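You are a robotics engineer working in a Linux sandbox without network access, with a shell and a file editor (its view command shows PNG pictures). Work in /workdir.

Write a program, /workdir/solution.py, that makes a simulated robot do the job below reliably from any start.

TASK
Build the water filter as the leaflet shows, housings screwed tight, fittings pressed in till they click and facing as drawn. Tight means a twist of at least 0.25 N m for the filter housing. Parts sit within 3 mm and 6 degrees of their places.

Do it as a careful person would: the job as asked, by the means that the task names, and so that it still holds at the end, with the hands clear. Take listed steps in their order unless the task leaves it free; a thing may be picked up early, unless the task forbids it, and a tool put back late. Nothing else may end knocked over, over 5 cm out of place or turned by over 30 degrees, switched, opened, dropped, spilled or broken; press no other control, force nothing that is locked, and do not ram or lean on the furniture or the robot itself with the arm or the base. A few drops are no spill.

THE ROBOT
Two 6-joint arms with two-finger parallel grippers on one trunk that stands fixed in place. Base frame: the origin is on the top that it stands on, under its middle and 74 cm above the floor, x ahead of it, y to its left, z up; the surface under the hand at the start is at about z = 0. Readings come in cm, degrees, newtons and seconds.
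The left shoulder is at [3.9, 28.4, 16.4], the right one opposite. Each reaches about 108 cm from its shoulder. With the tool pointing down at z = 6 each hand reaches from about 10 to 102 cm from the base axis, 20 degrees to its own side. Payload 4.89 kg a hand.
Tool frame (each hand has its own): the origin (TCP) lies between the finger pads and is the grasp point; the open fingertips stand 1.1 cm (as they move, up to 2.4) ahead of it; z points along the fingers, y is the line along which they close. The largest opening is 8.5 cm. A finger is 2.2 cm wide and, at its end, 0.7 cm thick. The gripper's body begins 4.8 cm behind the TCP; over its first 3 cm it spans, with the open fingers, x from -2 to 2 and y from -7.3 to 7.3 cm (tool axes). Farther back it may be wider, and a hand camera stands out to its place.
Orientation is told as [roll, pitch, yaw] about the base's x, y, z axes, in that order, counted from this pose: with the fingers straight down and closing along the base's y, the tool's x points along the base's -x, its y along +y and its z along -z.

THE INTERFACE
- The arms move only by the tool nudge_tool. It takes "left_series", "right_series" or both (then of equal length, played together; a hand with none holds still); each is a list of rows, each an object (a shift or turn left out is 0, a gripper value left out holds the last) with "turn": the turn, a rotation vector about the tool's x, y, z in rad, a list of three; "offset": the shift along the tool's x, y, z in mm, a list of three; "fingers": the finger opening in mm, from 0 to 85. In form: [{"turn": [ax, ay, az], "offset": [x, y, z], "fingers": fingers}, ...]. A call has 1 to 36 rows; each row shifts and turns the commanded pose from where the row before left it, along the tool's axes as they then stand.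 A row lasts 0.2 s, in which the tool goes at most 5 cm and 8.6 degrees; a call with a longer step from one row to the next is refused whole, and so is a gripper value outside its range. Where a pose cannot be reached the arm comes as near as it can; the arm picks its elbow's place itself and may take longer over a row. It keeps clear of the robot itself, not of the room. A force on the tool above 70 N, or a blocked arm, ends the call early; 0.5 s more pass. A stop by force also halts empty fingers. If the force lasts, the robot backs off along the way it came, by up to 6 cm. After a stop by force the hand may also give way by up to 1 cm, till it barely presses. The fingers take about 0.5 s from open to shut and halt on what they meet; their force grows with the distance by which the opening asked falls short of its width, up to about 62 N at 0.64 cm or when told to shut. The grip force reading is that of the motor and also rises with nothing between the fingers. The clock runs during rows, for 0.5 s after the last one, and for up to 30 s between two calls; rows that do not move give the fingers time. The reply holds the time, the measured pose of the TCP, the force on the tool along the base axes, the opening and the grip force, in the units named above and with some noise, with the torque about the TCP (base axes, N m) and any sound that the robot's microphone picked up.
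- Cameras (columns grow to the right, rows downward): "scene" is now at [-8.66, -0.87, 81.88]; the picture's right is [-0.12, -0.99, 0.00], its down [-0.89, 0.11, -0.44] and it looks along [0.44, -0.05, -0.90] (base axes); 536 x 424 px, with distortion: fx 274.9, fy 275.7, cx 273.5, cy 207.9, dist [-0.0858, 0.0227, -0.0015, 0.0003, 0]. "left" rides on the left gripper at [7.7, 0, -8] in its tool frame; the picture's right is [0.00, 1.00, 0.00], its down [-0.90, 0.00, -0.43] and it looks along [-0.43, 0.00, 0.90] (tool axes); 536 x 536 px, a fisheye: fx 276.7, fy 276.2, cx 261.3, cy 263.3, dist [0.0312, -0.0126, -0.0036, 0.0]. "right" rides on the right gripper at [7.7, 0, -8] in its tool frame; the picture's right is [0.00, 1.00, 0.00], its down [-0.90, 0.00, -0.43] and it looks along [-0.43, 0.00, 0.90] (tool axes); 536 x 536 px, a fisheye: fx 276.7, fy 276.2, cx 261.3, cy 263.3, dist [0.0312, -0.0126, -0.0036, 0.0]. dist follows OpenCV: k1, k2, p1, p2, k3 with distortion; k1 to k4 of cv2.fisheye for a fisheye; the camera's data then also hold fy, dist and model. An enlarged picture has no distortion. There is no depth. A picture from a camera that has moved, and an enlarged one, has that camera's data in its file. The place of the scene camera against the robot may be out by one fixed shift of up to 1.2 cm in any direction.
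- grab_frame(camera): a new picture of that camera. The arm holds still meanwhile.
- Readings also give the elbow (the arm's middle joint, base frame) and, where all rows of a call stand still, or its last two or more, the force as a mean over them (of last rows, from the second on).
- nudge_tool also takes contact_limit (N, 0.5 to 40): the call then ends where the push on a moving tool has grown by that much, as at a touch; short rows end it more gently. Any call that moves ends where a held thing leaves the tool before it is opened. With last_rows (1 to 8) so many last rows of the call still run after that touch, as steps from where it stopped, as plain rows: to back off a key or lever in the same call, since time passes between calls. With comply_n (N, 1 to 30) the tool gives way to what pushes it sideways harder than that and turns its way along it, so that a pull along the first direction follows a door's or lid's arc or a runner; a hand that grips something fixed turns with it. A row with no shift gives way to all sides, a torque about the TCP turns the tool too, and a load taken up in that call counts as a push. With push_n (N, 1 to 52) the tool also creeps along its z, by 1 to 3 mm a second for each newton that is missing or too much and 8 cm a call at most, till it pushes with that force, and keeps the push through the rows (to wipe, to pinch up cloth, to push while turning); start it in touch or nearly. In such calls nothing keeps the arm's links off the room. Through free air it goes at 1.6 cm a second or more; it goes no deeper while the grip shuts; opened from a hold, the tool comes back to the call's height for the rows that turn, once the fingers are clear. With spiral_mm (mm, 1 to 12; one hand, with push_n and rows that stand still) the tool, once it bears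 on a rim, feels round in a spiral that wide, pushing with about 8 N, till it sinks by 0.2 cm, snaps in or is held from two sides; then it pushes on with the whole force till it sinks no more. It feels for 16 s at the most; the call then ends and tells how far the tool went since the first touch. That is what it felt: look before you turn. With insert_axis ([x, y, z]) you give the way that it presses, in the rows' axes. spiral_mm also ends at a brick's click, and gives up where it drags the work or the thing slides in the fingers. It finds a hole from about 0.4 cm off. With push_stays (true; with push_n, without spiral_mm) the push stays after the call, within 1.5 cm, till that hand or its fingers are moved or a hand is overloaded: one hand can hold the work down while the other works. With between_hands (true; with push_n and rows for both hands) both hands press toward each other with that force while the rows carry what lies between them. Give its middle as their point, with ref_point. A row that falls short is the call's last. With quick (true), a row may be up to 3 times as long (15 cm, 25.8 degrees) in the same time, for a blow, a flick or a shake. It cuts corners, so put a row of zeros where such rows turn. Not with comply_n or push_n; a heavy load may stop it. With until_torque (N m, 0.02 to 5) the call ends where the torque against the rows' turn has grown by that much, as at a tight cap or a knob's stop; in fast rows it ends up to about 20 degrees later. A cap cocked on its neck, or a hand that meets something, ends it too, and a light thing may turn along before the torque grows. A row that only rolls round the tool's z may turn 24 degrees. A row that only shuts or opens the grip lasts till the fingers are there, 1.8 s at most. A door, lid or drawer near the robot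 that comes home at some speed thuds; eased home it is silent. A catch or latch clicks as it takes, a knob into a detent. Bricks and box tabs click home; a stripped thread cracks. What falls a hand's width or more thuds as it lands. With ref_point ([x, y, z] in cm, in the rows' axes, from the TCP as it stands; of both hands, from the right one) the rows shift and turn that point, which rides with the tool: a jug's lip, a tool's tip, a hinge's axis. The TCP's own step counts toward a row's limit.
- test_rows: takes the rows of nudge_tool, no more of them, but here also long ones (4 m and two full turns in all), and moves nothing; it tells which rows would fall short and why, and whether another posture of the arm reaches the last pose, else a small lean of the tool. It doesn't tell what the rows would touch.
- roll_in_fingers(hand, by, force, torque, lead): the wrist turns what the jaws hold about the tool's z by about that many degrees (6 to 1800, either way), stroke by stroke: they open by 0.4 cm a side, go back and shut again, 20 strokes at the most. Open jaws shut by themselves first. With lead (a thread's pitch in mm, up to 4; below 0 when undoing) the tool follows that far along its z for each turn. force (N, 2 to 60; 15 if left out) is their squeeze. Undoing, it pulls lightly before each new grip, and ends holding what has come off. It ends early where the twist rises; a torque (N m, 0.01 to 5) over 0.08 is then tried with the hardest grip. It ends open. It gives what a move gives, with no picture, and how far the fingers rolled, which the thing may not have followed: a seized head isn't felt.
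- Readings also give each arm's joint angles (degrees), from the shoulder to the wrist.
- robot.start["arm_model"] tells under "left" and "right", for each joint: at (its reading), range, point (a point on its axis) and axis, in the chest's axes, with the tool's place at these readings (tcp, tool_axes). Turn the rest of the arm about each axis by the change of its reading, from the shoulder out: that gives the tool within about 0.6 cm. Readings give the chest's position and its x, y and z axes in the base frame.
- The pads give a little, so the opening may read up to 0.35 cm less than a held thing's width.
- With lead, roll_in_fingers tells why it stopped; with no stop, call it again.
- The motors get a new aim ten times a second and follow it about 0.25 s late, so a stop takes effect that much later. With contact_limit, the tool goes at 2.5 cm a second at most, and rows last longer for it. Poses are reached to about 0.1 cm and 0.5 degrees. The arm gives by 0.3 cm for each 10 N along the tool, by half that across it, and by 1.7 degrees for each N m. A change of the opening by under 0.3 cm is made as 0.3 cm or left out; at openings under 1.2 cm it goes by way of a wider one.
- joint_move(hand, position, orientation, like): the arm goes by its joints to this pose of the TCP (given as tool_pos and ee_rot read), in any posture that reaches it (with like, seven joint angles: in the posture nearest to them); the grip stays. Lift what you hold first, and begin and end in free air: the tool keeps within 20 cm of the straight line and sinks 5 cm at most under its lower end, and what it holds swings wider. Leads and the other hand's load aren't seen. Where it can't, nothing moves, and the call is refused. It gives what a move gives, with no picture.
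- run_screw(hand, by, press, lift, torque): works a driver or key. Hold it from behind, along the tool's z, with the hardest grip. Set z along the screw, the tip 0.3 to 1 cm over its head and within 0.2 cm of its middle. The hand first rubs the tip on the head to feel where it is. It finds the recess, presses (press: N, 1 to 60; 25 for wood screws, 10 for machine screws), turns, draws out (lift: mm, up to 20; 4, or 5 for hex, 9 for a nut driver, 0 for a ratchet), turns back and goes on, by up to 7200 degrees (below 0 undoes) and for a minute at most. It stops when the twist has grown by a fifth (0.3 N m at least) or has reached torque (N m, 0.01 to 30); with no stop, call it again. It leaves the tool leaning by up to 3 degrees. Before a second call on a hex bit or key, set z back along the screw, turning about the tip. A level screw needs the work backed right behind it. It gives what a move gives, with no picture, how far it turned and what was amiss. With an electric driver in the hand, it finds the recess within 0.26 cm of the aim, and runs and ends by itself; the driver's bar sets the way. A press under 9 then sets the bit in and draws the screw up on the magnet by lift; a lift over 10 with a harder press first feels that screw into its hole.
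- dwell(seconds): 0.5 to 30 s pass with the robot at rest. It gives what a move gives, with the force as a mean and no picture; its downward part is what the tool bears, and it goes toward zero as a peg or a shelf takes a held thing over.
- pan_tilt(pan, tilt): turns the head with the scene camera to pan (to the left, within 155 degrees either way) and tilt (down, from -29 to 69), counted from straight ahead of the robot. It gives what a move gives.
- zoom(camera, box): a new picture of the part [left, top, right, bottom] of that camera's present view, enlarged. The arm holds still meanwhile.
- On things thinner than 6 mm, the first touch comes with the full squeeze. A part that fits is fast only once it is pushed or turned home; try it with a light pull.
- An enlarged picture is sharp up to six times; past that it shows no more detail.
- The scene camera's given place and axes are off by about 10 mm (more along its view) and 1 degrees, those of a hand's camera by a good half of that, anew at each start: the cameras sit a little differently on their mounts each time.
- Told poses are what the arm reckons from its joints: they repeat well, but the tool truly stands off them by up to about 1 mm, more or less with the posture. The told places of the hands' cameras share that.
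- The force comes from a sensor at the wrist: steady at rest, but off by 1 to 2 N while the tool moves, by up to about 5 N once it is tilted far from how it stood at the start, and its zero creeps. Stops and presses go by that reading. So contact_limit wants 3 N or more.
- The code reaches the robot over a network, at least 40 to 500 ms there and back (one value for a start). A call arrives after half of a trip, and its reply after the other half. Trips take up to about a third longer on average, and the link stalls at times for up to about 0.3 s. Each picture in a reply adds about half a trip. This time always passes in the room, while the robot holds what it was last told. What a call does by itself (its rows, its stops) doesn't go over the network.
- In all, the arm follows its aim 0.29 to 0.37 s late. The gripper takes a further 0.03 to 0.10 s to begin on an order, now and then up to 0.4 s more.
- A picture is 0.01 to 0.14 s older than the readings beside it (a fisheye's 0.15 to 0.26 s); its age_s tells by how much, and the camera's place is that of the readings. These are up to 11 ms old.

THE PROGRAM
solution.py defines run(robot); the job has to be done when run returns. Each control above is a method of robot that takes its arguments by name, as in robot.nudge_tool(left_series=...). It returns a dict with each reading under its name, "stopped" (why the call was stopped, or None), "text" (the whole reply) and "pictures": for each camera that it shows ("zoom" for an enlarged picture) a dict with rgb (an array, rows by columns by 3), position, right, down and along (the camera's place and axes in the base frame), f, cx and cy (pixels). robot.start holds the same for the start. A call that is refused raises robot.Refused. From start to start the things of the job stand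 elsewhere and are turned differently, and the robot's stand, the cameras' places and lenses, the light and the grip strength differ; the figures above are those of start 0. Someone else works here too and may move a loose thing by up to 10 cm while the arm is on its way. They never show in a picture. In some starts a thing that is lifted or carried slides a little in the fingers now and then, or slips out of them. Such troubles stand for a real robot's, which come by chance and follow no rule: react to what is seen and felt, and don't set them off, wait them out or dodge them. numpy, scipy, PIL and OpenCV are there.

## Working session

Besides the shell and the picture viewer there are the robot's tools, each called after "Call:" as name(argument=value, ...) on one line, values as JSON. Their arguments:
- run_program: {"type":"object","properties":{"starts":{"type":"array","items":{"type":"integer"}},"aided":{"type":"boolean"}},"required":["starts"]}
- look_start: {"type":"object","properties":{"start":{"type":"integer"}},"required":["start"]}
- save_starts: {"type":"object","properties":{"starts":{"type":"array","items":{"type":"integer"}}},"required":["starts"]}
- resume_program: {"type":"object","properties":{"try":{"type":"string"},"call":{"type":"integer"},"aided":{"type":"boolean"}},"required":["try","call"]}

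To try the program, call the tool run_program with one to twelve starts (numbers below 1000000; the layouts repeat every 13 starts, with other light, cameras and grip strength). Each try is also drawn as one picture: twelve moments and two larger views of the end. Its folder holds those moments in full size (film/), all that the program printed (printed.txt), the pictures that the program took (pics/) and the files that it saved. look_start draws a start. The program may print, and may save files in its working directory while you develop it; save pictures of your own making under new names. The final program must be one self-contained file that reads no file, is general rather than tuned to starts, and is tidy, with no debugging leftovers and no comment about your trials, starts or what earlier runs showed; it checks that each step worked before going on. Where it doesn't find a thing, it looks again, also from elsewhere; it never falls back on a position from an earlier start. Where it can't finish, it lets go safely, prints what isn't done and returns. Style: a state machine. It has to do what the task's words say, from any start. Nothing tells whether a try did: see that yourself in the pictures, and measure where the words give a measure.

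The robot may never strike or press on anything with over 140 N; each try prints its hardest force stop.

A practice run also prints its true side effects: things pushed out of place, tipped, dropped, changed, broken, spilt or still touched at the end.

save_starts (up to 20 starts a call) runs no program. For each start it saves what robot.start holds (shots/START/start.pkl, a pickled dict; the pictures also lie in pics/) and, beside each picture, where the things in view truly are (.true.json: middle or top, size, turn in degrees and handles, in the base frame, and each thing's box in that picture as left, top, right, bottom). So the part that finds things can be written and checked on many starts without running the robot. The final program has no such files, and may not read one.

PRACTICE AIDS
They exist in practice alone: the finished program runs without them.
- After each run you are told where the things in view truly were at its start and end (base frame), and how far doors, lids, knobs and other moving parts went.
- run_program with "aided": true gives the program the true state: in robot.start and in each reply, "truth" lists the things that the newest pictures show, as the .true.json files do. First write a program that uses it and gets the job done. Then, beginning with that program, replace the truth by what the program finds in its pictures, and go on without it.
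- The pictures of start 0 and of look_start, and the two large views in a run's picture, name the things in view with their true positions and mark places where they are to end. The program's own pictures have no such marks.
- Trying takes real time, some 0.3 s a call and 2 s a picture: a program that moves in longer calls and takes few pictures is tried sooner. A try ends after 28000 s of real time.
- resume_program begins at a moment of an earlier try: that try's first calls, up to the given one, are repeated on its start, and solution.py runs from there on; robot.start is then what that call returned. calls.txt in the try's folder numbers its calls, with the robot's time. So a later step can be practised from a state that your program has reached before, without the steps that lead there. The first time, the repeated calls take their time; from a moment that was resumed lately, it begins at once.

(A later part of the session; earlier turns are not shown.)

```bash
cd /workdir && ls && wc -l src/* && cat build.sh && free -m && nproc
```

```text
__pycache__
build.sh
cache
cal11.pkl
cal12.npy
cal12.pkl
dbg.py
e1.py
ed.py
exp
f1.py
m7.py
m7b.py
m7c.py
m7d.py
m7e.py
m7f.py
m7g.py
m7h.py
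m7i.py
meas1.py
meas2.py
mk.sh
mont.py
ov.py
pics
pv.py
rect.py
runs
selfc.py
shots
sm.sh
solution.py
src
start0
sv.py
t1.py
t10.py
t11.py
t12.py
t13.py
t14.py
t15.py
t16.py
t17.py
t18.py
t2.py
t20.py
t21.py
t22.py
t23.py
t24.py
t25.py
t26.py
t27.py
t28.py
t3.py
t4.py
t5.py
t6.py
t7.py
t8.py
t9.py
tt.py
v
    14 src/00_head.py
   254 src/10_geometry.py
    56 src/20_parts.py
   352 src/30_vision.py
   191 src/35_finding.py
   274 src/40_arm.py
   215 src/50_motion.py
   279 src/60_plan.py
   522 src/70_builder.py
  2157 total
#!/bin/bash
cd /workdir; cat src/*.py "$@" > solution.py; python3 -m py_compile solution.py
               total        used        free      shared  buff/cache   available
Mem:            3984         268        3801          13          77        3716
Swap:              0           0           0
2
```

```bash
cd /workdir && cat src/00_head.py src/10_geometry.py src/20_parts.py
```

```text
"""Builds the water filter of the leaflet.

Lengths are in cm, angles in degrees, forces in N. A pose is a 4 x 4 matrix in the robot's base
frame. Every part has its own frame: z points up as it sits in the finished filter, and the origin
is at its foot.
"""
import contextlib
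import functools
import itertools

import cv2
import numpy as np
from scipy.spatial.transform import Rotation

# ------------------------------------------------------------------------------------- geometry

X, Y, Z = np.eye(3)


def unit(v):
    v = np.asarray(v, float)
    return v / np.maximum(np.linalg.norm(v, axis=-1, keepdims=True), 1e-9)


def turn(axis, degrees):
    return cv2.Rodrigues(unit(axis) * np.radians(degrees))[0]


def turn_vector(R):
    """The rotation vector of R, in degrees."""
    return np.degrees(Rotation.from_matrix(R).as_rotvec())


def turn_between(A, B):
    """By how many degrees two poses are turned against each other."""
    return np.degrees(np.arccos(np.clip((np.sum(A[:3, :3] * B[:3, :3]) - 1) / 2, -1, 1)))


def angle(a, b):
    return np.degrees(np.arccos(np.clip(unit(a) @ unit(b), -1, 1)))


def angle_about(axis, a, b):
    """The turn about a unit axis that takes a to b."""
    return np.degrees(np.arctan2(np.cross(a, b) @ axis, a @ b - (a @ axis) * (b @ axis)))


def swing(a, b):
    """The smallest rotation that takes direction a to direction b."""
    axis = np.cross(a, b)
    return turn(axis if np.linalg.norm(axis) > 1e-9 else across(a), angle(a, b))


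def across(a):
    return unit(np.cross(a, X if abs(unit(a)[0]) < 0.7 else Y))


def wrap(degrees):
    return (degrees + 180) % 360 - 180


def tilt(T):
    """How far a pose's z leans from straight up; also for a stack of poses."""
    return np.degrees(np.arccos(np.clip(T[..., 2, 2], -1, 1)))


def pose(position=(0, 0, 0), R=None):
    T = np.eye(4)
    T[:3, 3] = position
    if R is not None:
        T[:3, :3] = R
    return T


def flat_pose(x, y, yaw, z=0.0):
    return pose((x, y, z), turn(Z, yaw))


def inverse(T):
    return pose(-T[:3, :3].T @ T[:3, 3], T[:3, :3].T)


def carry(T, points):
    return np.asarray(points, float) @ T[:3, :3].T + T[:3, 3]


def shifted(T, shift):
    return pose(T[:3, 3] + shift, T[:3, :3])


def pivoted(T, R, point):
    return pose(point + R @ (T[:3, 3] - point), R @ T[:3, :3])


def twisted(T, twist, point):
    """T shifted by twist[:3] and turned about the point by twist[3:] (radians)."""
    return shifted(pivoted(T, cv2.Rodrigues(np.array(twist[3:]))[0], point), twist[:3])


def raised(T, height):
    return shifted(T, Z * height)


def backed(T, distance):
    """T drawn back along its own z."""
    return shifted(T, -distance * T[:3, 2])


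def ring(centre, axis, radius):
    return np.array([centre + radius * turn(axis, a) @ across(axis) for a in range(0, 360, 30)])


def tube(start, end, radius, end_radius=None, bore=0.0, edges=True):
    """A cylinder, cone or pipe. Without edges only its sides show as lines in a picture."""
    return np.r_[start, end, radius, radius if end_radius is None else end_radius, bore, edges]


def lathe(profile, at=(0, 0, 0), axis=Z, bore=0.0):
    """The tubes of a turned body, from its (height, radius) corners."""
    at, axis = np.array(at, float), np.array(axis, float)
    return [tube(at + axis * z0, at + axis * z1, r0, r1, bore)
            for (z0, r0), (z1, r1) in zip(profile, profile[1:]) if z1 > z0]


def box(low, high):
    return np.r_[np.minimum(low, high), np.maximum(low, high)]


class Shape:
    """A rigid body made of tubes and boxes, with printed circles (centre, normal, radius) and lines."""

    def __init__(self, tubes=(), boxes=(), circles=(), lines=(), box_edges=False, step=0.25):
        tubes = np.reshape(tubes, (-1, 10))
        self.boxes = np.reshape(boxes, (-1, 6))
        self.start, self.axis = tubes[:, :3], unit(tubes[:, 3:6] - tubes[:, :3])
        self.length = np.linalg.norm(tubes[:, 3:6] - tubes[:, :3], axis=1)
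        self.radii, self.bore, self.step = tubes[:, 6:8], tubes[:, 8], step
        self.circles, self.lines = list(circles), list(lines)
        for row, axis in zip(tubes[tubes[:, 9] > 0], self.axis[tubes[:, 9] > 0]):
            self.circles += [(centre, axis, r) for centre, outer in ((row[:3], row[6]), (row[3:6], row[7]))
                             for r in (outer, row[8]) if r > 0]
        if box_edges:
            for low_high in self.boxes:
                corners = np.array(list(itertools.product(*low_high.reshape(2, 3).T)))
                self.lines += [(corners[i], corners[i | bit]) for i in range(8) for bit in (1, 2, 4)
                               if not i & bit]
        reach = self.radii.max(axis=1)[:, None] * np.sqrt(np.clip(1 - self.axis ** 2, 0, 1))
        hull = np.vstack([end + side * reach for end in (tubes[:, :3], tubes[:, 3:6]) for side in (-1, 1)]
                         + [self.boxes.reshape(-1, 3), np.reshape(self.lines, (-1, 3))])
        self.centre, self.extent = (hull.min(axis=0) + hull.max(axis=0)) / 2, np.ptp(hull, axis=0) / 2
        self.size = np.linalg.norm(self.extent)
        self._creases = self._skin = self._core = None

    def creases(self):
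        """Points on the fixed lines of the shape, and the lines' directions there."""
        if self._creases is None:
            found = [np.zeros((0, 6))]
            for centre, axis, radius in self.circles:
                a = np.linspace(0, 2 * np.pi, max(14, int(6.3 * radius / self.step)), endpoint=False)[:, None]
                out = np.cos(a) * across(axis) + np.sin(a) * np.cross(axis, across(axis))
                found.append(np.c_[centre + radius * out, np.cross(axis, out)])
            for a, b in np.reshape(self.lines, (-1, 2, 3)):
                n = max(2, int(np.linalg.norm(b - a) / self.step))
                found.append(np.c_[a + (np.arange(n)[:, None] + 0.5) / n * (b - a), np.tile(unit(b - a), (n, 1))])
            found = np.vstack(found)
            self._creases = found[np.sort(np.unique(found[:, :3].round(3) + 0.0, axis=0, return_index=True)[1])]
        return self._creases

    def contour(self, eye):
        """The points of all lines that may show from the eye, and the lines' directions."""
        found = [self.creases()]
        for start, axis, length, (r0, r1) in zip(self.start, self.axis, self.length, self.radii):
            sight = eye - start
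            height, out = sight @ axis, sight - (sight @ axis) * axis
            cos = (r0 + (r1 - r0) * height / length) / max(np.linalg.norm(out), 1e-6)
            n = int(round(length / self.step))
            if abs(cos) < 0.98 and n:
                part = (np.arange(n)[:, None] + 0.5) / n
                for side in (-1, 1):
                    rim = cos * unit(out) + side * np.sqrt(1 - cos * cos) * np.cross(axis, unit(out))
                    line = axis * length + (r1 - r0) * rim
                    found.append(np.c_[start + r0 * rim + part * line, np.tile(unit(line), (n, 1))])
        found = np.vstack(found)
        return found[:, :3], found[:, 3:]

    def first_hit(self, eye, points, slim=0.0):
        """Where the rays from the eye first meet the shape: 1 is at the point, inf is nowhere."""
        ray = points - eye
        hit = np.full(len(points), np.inf)
        if len(self.start):
            sight = eye - self.start
            height, climb = (sight * self.axis).sum(axis=1), ray @ self.axis.T
            climb = np.where(np.abs(climb) < 1e-9, 1e-9, climb)
            a = np.maximum((ray * ray).sum(axis=1)[:, None] - climb ** 2, 1e-9)
            middle = (climb * height - ray @ sight.T) / a
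            miss = (sight * sight).sum(axis=1) - height ** 2 - a * middle ** 2
            outer = np.sqrt(np.maximum((self.radii.min(axis=1) - slim) ** 2 - miss, 0) / a)
            inner = np.sqrt(np.maximum(((self.bore + slim) * (self.bore > 0)) ** 2 - miss, 0) / a)
            t0, t1 = (slim - height) / climb, (self.length - slim - height) / climb
            enter = np.maximum(middle - outer, np.minimum(t0, t1))
            leave = np.minimum(middle + outer, np.maximum(t0, t1))
            enter = np.where(np.abs(enter - middle) < inner, middle + inner, enter)
            hit = np.where((enter < leave) & (enter > 0), enter, np.inf).min(axis=1)
        if len(self.boxes):
            ray = np.where(np.abs(ray) < 1e-9, 1e-9, ray)[:, None]
            t0, t1 = (self.boxes[:, :3] + slim - eye) / ray, (self.boxes[:, 3:] - slim - eye) / ray
            enter, leave = np.minimum(t0, t1).max(axis=2), np.maximum(t0, t1).min(axis=2)
            hit = np.minimum(hit, np.where((enter < leave) & (enter > 0), enter, np.inf).min(axis=1))
        return hit

    def distance(self, points, filled=False):
        """The signed distance of points from the shape; filled takes its pipes as solid."""
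        best = np.full(len(points), np.inf)
        if len(self.start):
            height = points @ self.axis.T - (self.start * self.axis).sum(axis=1)
            square = ((points * points).sum(axis=1)[:, None] - 2 * points @ self.start.T
                      + (self.start * self.start).sum(axis=1))
            off = np.sqrt(np.maximum(square - height ** 2, 0))
            radius = self.radii[:, 0] + np.diff(self.radii)[:, 0] * np.clip(height / self.length, 0, 1)
            side = np.maximum(off - radius, np.where((self.bore > 0) & (not filled), self.bore, -np.inf) - off)
            end = np.abs(height - self.length / 2) - self.length / 2
            best = (np.hypot(np.maximum(side, 0), np.maximum(end, 0))
                    + np.minimum(np.maximum(side, end), 0)).min(axis=1)
        for low_high in self.boxes:
            out = np.maximum(low_high[:3] - points, points - low_high[3:])
            best = np.minimum(best, np.linalg.norm(np.maximum(out, 0), axis=1) + np.minimum(out.max(axis=1), 0))
        return best

    def skin(self):
        """Points spread over the outside of the tubes, as balls of no size."""
        if self._skin is None:
            found = []
            for start, axis, length, (r0, r1) in zip(self.start, self.axis, self.length, self.radii):
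                a = np.linspace(0, 2 * np.pi, max(8, int(9 * max(r0, r1))), endpoint=False)[:, None]
                out = np.cos(a) * across(axis) + np.sin(a) * np.cross(axis, across(axis))
                found += [start + axis * length * part + (r0 + (r1 - r0) * part) * out
                          for part in np.linspace(0, 1, 2 + int(length / 1.2))]
            self._skin = np.pad(np.unique(np.vstack(found).round(3) + 0.0, axis=0), ((0, 0), (0, 1)))
        return self._skin

    def core(self):
        """Two dozen points spread through the bulk of the shape."""
        if self._core is None:
            points = self.centre + self.extent * np.random.default_rng(0).uniform(-1, 1, (3000, 3))
            depth = -self.distance(points)
            self._core = points[depth > 0.4 * depth.max()][:24]
        return self._core


def gaps(balls, bodies, cap=4.0, table=True):
    """How far each ball (x, y, z, radius) keeps from the table and from the bodies (shape, pose)."""
    flat = balls.reshape(-1, 4)
    best = np.minimum(flat[:, 2] - flat[:, 3] if table else np.full(len(flat), cap), cap)
    for shape, T in bodies:
        local = carry(inverse(T), flat[:, :3])
        near = np.flatnonzero((np.abs(local - shape.centre) - shape.extent).max(axis=1) - flat[:, 3] < best)
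        if len(near):
            best[near] = np.minimum(best[near], shape.distance(local[near]) - flat[near, 3])
    return best.reshape(balls.shape[:-1])


def posed(balls, poses):
    """The balls at each of the poses."""
    poses = np.asarray(poses)
    centres = balls[:, :3] @ poses[:, :3, :3].transpose(0, 2, 1) + poses[:, None, :3, 3]
    return np.concatenate([centres, np.broadcast_to(balls[:, 3:], centres.shape[:2] + (1,))], axis=2)


# ---------------------------------------------------------------------------------------- parts

SLAB_TOP, BOSS_TOP, SOCKET_TOP, BOARD_TOP, RAIL_TOP = 3.2, 5.0, 4.6, 1.0, 1.8
STAGES = {'white': -8.5, 'black': 0.0, 'green': 8.5}
PORTS = {'elbow': (-14.3, -2.4), 'gauge': (-14.3, 2.4), 'knob': (14.3, -2.7), 'spout': (14.3, 2.0)}


def base_shape():
    tubes, circles = [], []
    for x in STAGES.values():
        tubes += lathe([(SLAB_TOP, 2.2), (BOSS_TOP, 2.2)], (x, 0, 0), bore=1.825)
        tubes += lathe([(SLAB_TOP, 0.625), (4.53, 0.625), (4.65, 0.505)], (x, 0, 0))
        circles.append((np.array([x, -3.7, 3.25]), Z, 0.714))
    for port, outer, bore in (('elbow', 1.0, 0.575), ('gauge', 0.85, 0.425), ('spout', 1.1, 0.675)):
        tubes += lathe([(SLAB_TOP, outer), (SOCKET_TOP - 0.08, outer)], PORTS[port] + (0,), bore=bore)
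        tubes.append(tube(PORTS[port] + (SOCKET_TOP - 0.08,), PORTS[port] + (SOCKET_TOP,), outer))
    tubes += lathe([(SLAB_TOP, 0.9), (3.84, 0.9), (3.84, 0.4), (4.95, 0.4), (5.05, 0.3)], PORTS['knob'] + (0,))
    return Shape(tubes, [box((-17, -4.8, 0), (17, 4.8, SLAB_TOP))], circles)


def board_shape(holders, rail_middle, rail_gap, rail_length):
    x, y = rail_middle
    rails = [box((x + side * rail_gap - 0.28, y - rail_length, BOARD_TOP),
                 (x + side * rail_gap + 0.28, y + rail_length, RAIL_TOP)) for side in (-1, 1)]
    return Shape([tube((x, y, BOARD_TOP), (x, y, top), r, bore=bore) for x, y, top, r, bore in holders],
                 [box((-12, -12, 0), (12, 12, BOARD_TOP))] + rails, box_edges=True, step=0.4)


def spout_shape():
    bend = np.radians(np.arange(0, 181, 20))
    way = [(0, 0, 4.6)] + [(3 - 3 * np.cos(a), 0, 13.55 + 3 * np.sin(a)) for a in bend] + [(6, 0, 12.1)]
    return Shape(lathe([(0, 0.55), (0.1, 0.65), (1.6, 0.65), (1.6, 1.0), (3.6, 1.0), (4.6, 0.5)])
                 + [tube(a, b, 0.5, edges=False) for a, b in zip(way, way[1:])], circles=[(np.array(way[-1]), Z, 0.5)])


BASE = base_shape()
BOARD = Shape(boxes=[box((-12, -12, 0), (12, 12, BOARD_TOP))], box_edges=True, step=0.5)
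LEAFLET = Shape(boxes=[box((0, -21.25, 0), (0.3, 21.25, 30.1))], box_edges=True, step=0.6)
BOARDS = {'left': board_shape([(-0.2, y, 2.0, 1.0, 0.65) for y in (-7.8, 0, 7.8)], (-7.8, 0), 1.5, 11.1),
          'right': board_shape([(-7.8, 6, 2.6, 0.95, 0.575), (-7.8, 0, 2.6, 0.78, 0.425), (-0.5, 6.8, 3.6, 1.4, 1.05)],
                               (-7.8, -7.4), 0.95, 2.4)}
GASKET = Shape(lathe([(0, 2.68), (0.5, 2.68)], bore=2.25), step=0.2)
CARTRIDGE = Shape(lathe([(0, 1.65), (8.5, 1.65)], bore=0.675), step=0.2)
PLUG = Shape(lathe([(0, 0.52), (0.1, 0.62), (0.8, 0.62), (0.8, 1.49), (1.1, 1.49), (1.1, 0.79), (2.2, 0.79), (2.3, 0.69)]),
             step=0.12)
HOUSING = Shape(lathe([(0, 2.63), (1.9, 2.63)], bore=2.25) + lathe([(1.9, 2.63), (9.5, 2.63), (10, 2.15)]))
ELBOW = Shape(lathe([(0, 0.47), (0.08, 0.55), (1.2, 0.55), (1.2, 1.0), (3.9, 1.0), (4.2, 0.7)])
              + [tube((0.7, 0, 3.03), (2.8, 0, 3.03), 0.79, edges=False), tube((2.8, 0, 3.03), (3.08, 0, 3.03), 0.6)],
              circles=[(np.array([2.8, 0, 3.03]), X, 0.79)], step=0.15)
GAUGE = Shape(lathe([(0, 0.38), (1.2, 0.38)]) + [tube((0, 0, 1.2), (0, 0, 2.4), 0.66, edges=False),
                                                 tube((-0.85, 0, 4.2), (0.85, 0, 4.2), 1.89)], step=0.15)
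KNOB = Shape(lathe([(0, 1.22), (1.85, 1.22), (2.0, 1.1)]), circles=[(np.zeros(3), Z, 0.45)], step=0.13)
COLLAR = Shape(lathe([(0, 1.65), (0.95, 1.65)], bore=1.14), step=0.15)
SPOUT = spout_shape()
```

```bash
cd /workdir && cat src/30_vision.py
```

```text
# --------------------------------------------------------------------------------------- vision

EDGE_STRENGTH, UNKNOWN, TRIES_PER_PLACE = 0.06, 0.3, 6
PAINTS = {  # from the logarithms of red / green, blue / green and green, against the camera's white
    'red': lambda r, b, g: (r - 0.38) / 0.15,
    'blue': lambda r, b, g: np.minimum(b - r - 0.3, b - 0.05) / 0.2,
    'green': lambda r, b, g: np.minimum(-r - 0.2, -b - 0.12) / 0.12,
    'black': lambda r, b, g: np.minimum((-g - 0.65) / 0.3, (0.3 - np.hypot(r - 0.03, b + 0.03)) / 0.1),
    'white': lambda r, b, g: np.minimum((g + 1.2) / 0.35, (0.33 - np.hypot(r - 0.03, b + 0.05)) / 0.1),
    'bluish': lambda r, b, g: (b - r - 0.02) / 0.15,
    'brass': lambda r, b, g: np.minimum(-b - 0.45, r + 0.05) / 0.15,
    'clear': lambda r, b, g: np.minimum((g + 1.2) / 0.3, np.minimum(b - r + 0.28, 0.55 - b + r) / 0.18),
    'metal': lambda r, b, g: np.minimum(0.4 - np.abs(r), 0.3 - b) / 0.12,
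    'wood': lambda r, b, g: (r - b - 0.2) / 0.15,
    'any': lambda r, b, g: np.ones_like(g),
}


class Camera:
    """What has been learnt about one camera: how it sits off its told place, and its white."""

    def __init__(self, name, lens):
        self.name, self.lens = name, lens
        self.fix = np.eye(4)
        self.white = np.maximum(np.percentile(lens['rgb'].reshape(-1, 3), 85, axis=0), 20.0)

    def box_around(self, told, point, width):
        """The part of the full picture that shows a ball of that width around the point."""
        lens = self.lens
        centre = carry(inverse(told @ self.fix), point)
        a = np.linspace(0, 2 * np.pi, 12, endpoint=False)[:, None]
        rim = centre + width / 2 * (np.cos(a) * across(centre) + np.sin(a) * np.cross(unit(centre), across(centre)))
        off = np.linalg.norm(rim[:, :2], axis=1)
        theta = np.minimum(np.arctan2(off, rim[:, 2]), 1.0)
        r = theta if lens['model'] == 'fisheye' else np.tan(theta)
        r = r * (1 + lens['dist'][0] * r ** 2 + lens['dist'][1] * r ** 4)
        pixels = unit(rim[:, :2]) * r[:, None] * (lens['f'], lens['fy']) + (lens['cx'], lens['cy'])
        middle, half = (pixels.min(axis=0) + pixels.max(axis=0)) / 2, max(np.ptp(pixels, axis=0).max() / 2, 45)
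        limit = np.array(lens['rgb'].shape[1::-1])
        half = np.minimum(half, limit / 2)
        middle = np.clip(middle, half, limit - half)
        return [int(v) for v in np.r_[middle - half, middle + half]]


def told_pose(picture):
    axes = np.array([picture['right'], picture['down'], picture['along']]).T
    return pose(picture['position'], Rotation.from_matrix(axes).as_matrix())


class View:
    """An enlarged picture, with the pieces of the robot (shape, pose) that may stand in it."""

    def __init__(self, camera, picture, robot_pieces=()):
        self.camera, self.robot_pieces = camera, list(robot_pieces)
        self.told, self.rgb = told_pose(picture), picture['rgb']
        self.f, self.middle = picture['f'], np.array([picture['cx'], picture['cy']])
        self.limit = np.array(self.rgb.shape[1::-1]) - 1
        self.tones = cv2.GaussianBlur(np.log(self.rgb.astype(np.float32) + 16), (0, 0), 0.9)
        self.cache = {}

    @property
    def T(self):
        return self.told @ self.camera.fix

    @property
    def eye(self):
        return self.T[:3, 3]

    def project(self, points):
        local = carry(inverse(self.T), points)
        return local[..., :2] / np.maximum(local[..., 2:], 0.1) * self.f + self.middle

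    def on_plane(self, pixels, height):
        """The points at that height which show at the pixels."""
        flat = (np.asarray(pixels, float) - self.middle) / self.f
        ray = np.concatenate([flat, np.ones(flat.shape[:-1] + (1,))], axis=-1) @ self.T[:3, :3].T
        return self.eye + ray * (height - self.eye[2]) / np.minimum(ray[..., 2:], -1e-3)

    def inside(self, pixels, border=3):
        return ((pixels > border) & (pixels < self.limit - border)).all(axis=-1)

    def hidden(self, points, others=()):
        """Which points lie behind the robot or behind one of the other bodies (shape, pose)."""
        behind = np.zeros(len(points), bool)
        for shape, T in list(others) + self.robot_pieces:
            back = inverse(T)
            behind |= shape.first_hit(carry(back, self.eye), carry(back, points), -0.05) < 0.999
        return behind

    def edge_planes(self, blur):
        """For each of eight directions, how near each pixel is to a clear edge that runs that way."""
        key = round(2 * blur) / 2
        if key not in self.cache:
            gx, gy = (cv2.Sobel(self.tones, cv2.CV_32F, k, 1 - k) / 4 for k in (1, 0))
            xx, yy, xy = (np.sum(a * b, axis=2) for a, b in ((gx, gx), (gy, gy), (gx, gy)))
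            way, strength = 0.5 * np.arctan2(2 * xy, xx - yy), np.sqrt(np.hypot(xx - yy, 2 * xy))
            pixels, step = self.pixels(), np.dstack([np.cos(way), np.sin(way)])
            ridge = (strength >= sample(strength, pixels + step)) & (strength >= sample(strength, pixels - step))
            clear = ridge * strength ** 2 / (strength ** 2 + (1.5 * EDGE_STRENGTH) ** 2)
            planes, skip = [], 1 + int(key / 4)
            for k in range(8):
                plane = (clear * np.exp(-(np.sin(way - k * np.pi / 8) / 0.4) ** 4)).astype(np.float32)
                plane = cv2.dilate(plane, np.ones((skip, skip)))[skip // 2::skip, skip // 2::skip]
                for axis in (0, 1):
                    plane = np.max([np.roll(plane, d, axis) * np.float32(np.exp(-0.5 * (d * skip / key) ** 2))
                                    for d in range(-int(2 * key / skip), int(2 * key / skip) + 1)], axis=0)
                planes.append(self.masked(cv2.resize(plane, clear.shape[::-1])))
            self.cache[key] = np.array(planes)
        return self.cache[key]

    def paint_plane(self, paint):
        """How well each pixel fits a paint."""
        if paint not in self.cache:
            red, green, blue = np.moveaxis(self.tones - np.log(self.camera.white + 16), 2, 0)
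            fits = np.clip(PAINTS[paint](red - green, blue - green, green), 0, 1)
            self.cache[paint] = self.masked(fits.astype(np.float32))
        return self.cache[paint]

    def pixels(self):
        return np.dstack(np.meshgrid(*(np.arange(n + 1, dtype=np.float32) for n in self.limit)))

    def masked(self, plane):
        """The plane with a frame round it; the frame and whatever the robot covers tell nothing."""
        if 'robot' not in self.cache:
            coarse = self.pixels()[4::8, 4::8]
            covered = self.hidden(self.on_plane(coarse, 0).reshape(-1, 3)).reshape(coarse.shape[:2])
            self.cache['robot'] = cv2.resize(np.uint8(covered), plane.shape[::-1]) > 0
        return np.pad(np.where(self.cache['robot'], np.float32(UNKNOWN), plane), 1, constant_values=UNKNOWN)

    def indices(self, places, offsets):
        """Where each offset from each place shows, as indices into a framed plane."""
        places = carry(inverse(self.T), places).astype(np.float32)[:, None]
        offsets = (offsets @ self.T[:3, :3]).astype(np.float32)
        scale = np.float32(self.f) / np.maximum(places[..., 2] + offsets[:, 2], np.float32(1))
        column, row = (np.clip((places[..., k] + offsets[:, k]) * scale + np.float32(self.middle[k] + 1.5),
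                               0, int(self.limit[k]) + 2).astype(np.int32) for k in (0, 1))
        return row * int(self.limit[0] + 3) + column


def sample(image, pixels):
    pixels = np.asarray(pixels, np.float32)
    return cv2.remap(image, pixels[..., 0], pixels[..., 1], cv2.INTER_LINEAR, borderMode=cv2.BORDER_REPLICATE)


class Outline:
    """The lines of a shape that show in a view, as points in the shape's frame.

    side is 1 or -1 where a line parts the shape from what lies behind it (the sign tells on which
    side the shape is), and 0 on inner lines."""

    def __init__(self, view, shape, T, others=()):
        self.view = view
        eye = carry(inverse(T), view.eye)
        points, along = shape.contour(eye)
        normal = np.cross(along, unit(points - eye))
        keep = (np.linalg.norm(normal, axis=1) > 0.15) & view.inside(view.project(carry(T, points)))
        keep[keep] = shape.first_hit(eye, points[keep], 0.025) > 1
        self.expected = max(keep.sum(), 1)
        keep[keep] = ~view.hidden(carry(T, points[keep]), others)
        self.points, self.along = points[keep], along[keep]
        nudge = 0.16 * unit(normal[keep])
        self.side = (np.isfinite(shape.first_hit(eye, self.points - nudge)).astype(int)
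                     - np.isfinite(shape.first_hit(eye, self.points + nudge)))

    def match(self, T, reach, tint=None):
        """Looks across each line for the nearest clear edge, about `reach` far.

        With a tint (weights of red, green and blue), an outer line only takes an edge at which the
        tint is higher on the shape's side. Returns the points, the directions in which they have
        to move, how far, and how clear the edge was."""
        view, points = self.view, carry(T, self.points)
        if not len(points):
            return points, points, np.zeros(0), np.zeros(0)
        normal = unit(np.cross(self.along @ T[:3, :3].T, points - view.eye))
        pixels = view.project(points)
        forward = unit(view.project(points + 0.01 * self.along @ T[:3, :3].T) - pixels)
        stride = (view.project(points + 0.01 * normal) - pixels) / 0.01
        sideways = forward[:, ::-1] * (1, -1)
        scale = (stride * sideways).sum(axis=1)
        sideways, scale = sideways * np.sign(scale)[:, None], np.abs(scale)
        spread = np.maximum(reach * scale, 1.2)[:, None]
        half = int(min(2.5 * spread.max(), 70)) + 3
        steps = np.arange(-half, half + 1.0)
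        line = pixels[:, None] + sideways[:, None] * steps[:, None]
        tones = sum(sample(view.tones, line + shift * forward[:, None]) for shift in (-1.7, 0, 1.7)) / 3
        rise = tones[:, 2:] - tones[:, :-2]
        strength = np.linalg.norm(rise, axis=2)
        peak = (strength[:, 1:-1] >= strength[:, 2:]) & (strength[:, 1:-1] > strength[:, :-2])
        clear = peak * strength[:, 1:-1] ** 2 / (strength[:, 1:-1] ** 2 + EDGE_STRENGTH ** 2)
        if tint is not None:
            agrees = -self.side[:, None] * (rise[:, 1:-1] @ unit(tint)) / (strength[:, 1:-1] + 1e-6)
            clear = clear * np.where(self.side[:, None] == 0, 1, np.clip(0.4 + 2.5 * agrees, 0.1, 1))
        rows = np.arange(len(points))
        best = (clear * np.exp(-0.5 * (steps[2:-2] / spread) ** 2)).argmax(axis=1)
        before, here, after = (strength[rows, best + k] for k in range(3))
        offset = steps[2:-2][best] + np.clip((after - before) / np.maximum(4 * here - 2 * (before + after), 1e-6), -1, 1)
        weight = clear[rows, best] * np.exp(-0.5 * (offset / (1.5 * spread[:, 0])) ** 2)
        return points, normal, offset / scale, weight


def robust_solve(lever, miss, weight, reach, stiffness, drift):
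    """The step that best moves edge points by `miss`, against springs that hold the unknowns at home."""
    step = np.zeros(lever.shape[1])
    for width in (2.0, 1.0, 0.6):
        w = weight / (1 + ((miss - lever @ step) / (width * reach)) ** 2) / max(reach, 0.08) ** 2
        step = np.linalg.solve(lever.T @ (w[:, None] * lever) + np.diag(stiffness),
                               lever.T @ (w * miss) - stiffness * drift)
    return step


def fit(shape, T, views, reaches, slack, others=(), tint=None, axes=None):
    """Moves a shape until its lines lie on the edges of the views.

    slack tells how far it may be off: three shifts and three turns, along the given axes."""
    axes = np.eye(3) if axes is None else axes
    stiffness = 4 / (np.array(slack, float) * np.repeat([1, np.pi / 180], 3) + 1e-6) ** 2
    drift = np.zeros(6)
    for reach in reaches:
        outlines = [Outline(view, shape, T, others) for view in views]
        for _ in range(2):
            points, normal, miss, weight = map(np.concatenate, zip(*(o.match(T, reach, tint) for o in outlines)))
            centre = carry(T, shape.centre)
            lever = np.c_[normal @ axes, np.cross(points - centre, normal) @ axes]
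            step = robust_solve(lever, miss, weight, reach, stiffness, drift)
            drift += step
            T = twisted(T, np.r_[axes @ step[:3], axes @ step[3:]], centre)
    return T


def agreement(shape, T, views, others=(), tint=None, reach=0.05):
    """The share of a shape's visible lines that lie on edges, and the share that is visible."""
    outlines = [Outline(view, shape, T, others) for view in views]
    weight = np.concatenate([o.match(T, reach, tint)[3] for o in outlines])
    worth = np.concatenate([np.where(o.side == 0, 0.5, 1) for o in outlines])
    return weight @ worth / (worth.sum() + 5), len(weight) / sum(o.expected for o in outlines)


def painted(shape, T, views, paint, others=(), points=None):
    """The share of a shape's visible bulk, or of the given points on its outside, that has the paint."""
    found = []
    for view in views:
        seen = carry(T, shape.core() if points is None else points[shape.first_hit(carry(inverse(T), view.eye), points, 0.05) > 1])
        seen = seen[view.inside(view.project(seen)) & ~view.hidden(seen, others)]
        found.append(view.paint_plane(paint).ravel()[view.indices(seen, np.zeros((1, 3)))].ravel())
    found = np.concatenate(found)
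    return (found.sum() + 0.8) / (len(found) + 2)


def search(shape, paint, attitudes, places, views, tolerance, count):
    """The poses, among all attitudes at all places, at which the views look most like the shape."""
    edges, paints = np.zeros((2, len(attitudes), len(places)), np.float32)
    side = 0.4 * np.linalg.norm(views[0].eye - places.mean(axis=0))
    block = np.unique((places[:, :2] - places[:, :2].min(axis=0)) // side, axis=0, return_inverse=True)[1].ravel()
    for view in views:
        planes = view.edge_planes(max(tolerance * view.f / np.linalg.norm(view.eye - places.mean(axis=0)), 1.5))
        for chosen in (np.flatnonzero(block == k) for k in range(block.max() + 1)):
            middle = places[chosen].mean(axis=0)
            for k, A in enumerate(attitudes):
                eye = carry(inverse(A), view.eye - middle)
                points, along = shape.contour(eye)
                some = np.unique(np.linspace(0, len(points) - 1, 110).astype(int))
                some = some[shape.first_hit(eye, points[some], 0.025) > 1]
                points, along = carry(A, points[some]), along[some] @ A[:3, :3].T
                run = view.project(middle + points + 0.1 * along) - view.project(middle + points)
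                way = np.round(np.arctan2(run[:, 0], -run[:, 1]) * 8 / np.pi).astype(np.int32) % 8
                edges[k, chosen] += planes.ravel()[view.indices(places[chosen], points) + way * planes[0].size].mean(axis=1)
                if paint != 'any':
                    paints[k, chosen] += view.paint_plane(paint).ravel()[
                        view.indices(places[chosen], carry(A, shape.core()))].mean(axis=1)
    scores, found, tried = edges * (0.3 * len(views) + paints), [], np.zeros(len(places), int)
    probes = np.array([carry(A, shape.centre + np.vstack([np.diag(shape.extent), -np.diag(shape.extent)])) for A in attitudes])
    while len(found) < count and scores.max() > 0:
        k, best = np.unravel_index(scores.argmax(), scores.shape)
        found.append(shifted(attitudes[k], places[best]))
        apart = places - places[best]
        near = np.flatnonzero(np.abs(apart).max(axis=1) <= 4 * tolerance)
        scores[:, near] *= np.abs(probes[:, None] + apart[near, None] - probes[k]).max(axis=(2, 3)) > 4 * tolerance
        tried += np.linalg.norm(apart, axis=1) < 8 * tolerance
        scores[:, tried >= TRIES_PER_PLACE] = 0
    return found


def grid(low, high, step, height=0.0):
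    x, y = np.meshgrid(*(np.arange(a, b + 1e-6, step) for a, b in zip(low, high)))
    return np.c_[x.ravel(), y.ravel(), np.full(x.size, height)]


def spot(shape, T, views, span, yaws, tolerance, paint='any', count=3):
    """Finds a flat-lying shape within `span` of T. Returns its agreement and its pose."""
    attitudes = [pose(R=turn(Z, yaw) @ T[:3, :3]) for yaw in yaws]
    places = grid(T[:2, 3] - span, T[:2, 3] + span, 1.2 * tolerance, T[2, 3])
    slack = (2 * tolerance, 2 * tolerance, 0.01, 0.01, 0.01, 3)
    found = [fit(shape, T, views, tolerance * np.array([1, 0.5, 0.25]), slack)
             for T in search(shape, paint, attitudes, places, views, tolerance, count)]
    return max(((agreement(shape, T, views, reach=tolerance / 4)[0] * painted(shape, T, views, paint), T) for T in found),
               key=lambda pair: pair[0])


def facing(base, view):
    """The base's pose or that pose turned end for end, whichever has the black dot where it shows."""
    dots = carry(base, [(dx, side * 3.7 + dy, SLAB_TOP) for side in (-1, 1) for dx in (-0.2, 0.2) for dy in (-0.2, 0.2)])
    front, back = sample(view.tones, view.project(dots)[None]).reshape(2, -1).mean(axis=1)
    return base if front < back else base @ flat_pose(0, 0, 180)


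def adjust(camera, base, sights, reaches, anchors=None):
    """Moves the camera on its mount, and the base on the table, until the sights agree with the pictures.

    A sight is (view, shape, pose), with no pose for the base. With anchors (for each sight, where the
    shape stands before the camera), these take the place of the pictures."""
    stiffness, drift = 4 / np.r_[4, 4, 0.2, [1.0] * 3, [0.02] * 3] ** 2, np.zeros(9)
    for reach in np.repeat(reaches, 2):
        levers, misses, weights = [], [], []
        for k, (view, shape, known) in enumerate(sights):
            T = base if known is None else known
            outline = Outline(view, shape, T)
            points, normal, miss, weight = outline.match(T, reach)
            if anchors:
                miss, weight = ((carry(view.T @ anchors[k], outline.points) - points) * normal).sum(axis=1), weight * 0 + 1
            on_base = np.c_[normal[:, :2], np.cross(points - base[:3, 3], normal)[:, 2]] * (known is None)
            levers.append(np.c_[on_base, -normal @ view.T[:3, :3], -np.cross(points - view.eye, normal) @ view.T[:3, :3]])
            misses.append(miss)
            weights.append(weight)
        step = robust_solve(np.vstack(levers), np.concatenate(misses), np.concatenate(weights), reach, stiffness, drift)
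        drift += step
        base = twisted(base, np.r_[step[:2], 0, 0, 0, step[2]], base[:3, 3])
        camera.fix = camera.fix @ twisted(np.eye(4), step[3:], np.zeros(3))
    return base


def calibrate(camera, base, views, pad_view, pads, tool):
    """Finds how a hand's camera sits on its mount, from views of the base and of the finger pads.

    Returns the base's pose, and how well the worse of the two then agrees with the pictures."""
    camera.fix = np.eye(4)
    base = facing(spot(BASE, base, views[:1], 4, range(-8, 9, 2), 0.3)[1], views[0])
    seen = [spot(BASE, base, [view], 3, range(-4, 5, 2), 0.3)[1] for view in views]
    anchors = [inverse(view.T) @ fit(BASE, T, [view], [0.15, 0.1], (1, 1, 1, 1, 1, 2)) for view, T in zip(views, seen)]
    sights = [(view, BASE, None) for view in views]
    base = adjust(camera, adjust(camera, seen[0], sights, [1, 0.3], anchors), sights, [0.15, 0.08])
    places = carry(tool, grid((-1, -1), (1, 1), 0.04))
    seen = [fit(pads, T, [pad_view], [0.05, 0.03], (0.2, 0.2, 0.5, 0.1, 0.1, 0.5), axes=tool[:3, :3])
            for T in search(pads, 'any', [pose(R=tool[:3, :3])], places, [pad_view], 0.04, 6)]
    seen = [base] * len(views) + [max(seen, key=lambda T: agreement(pads, T, [pad_view], reach=0.02)[0])]
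    sights.append((pad_view, pads, tool))
    base = adjust(camera, base, sights, [0.2], [inverse(view.T) @ T for (view, _, _), T in zip(sights, seen)])
    base = adjust(camera, base, sights, [0.08, 0.05, 0.04])
    top = carry(base, [(x, y, SLAB_TOP) for x in (-11.7, -4.25, 4.25, 11.7) for y in (-3.5, 0, 3.5)])
    camera.white = np.percentile(np.vstack([sample(view.rgb, view.project(top)[None])[0] for view in views]), 60, axis=0)
    return base, min(agreement(BASE, base, views)[0], agreement(pads, tool, [pad_view], reach=0.02)[0])
```

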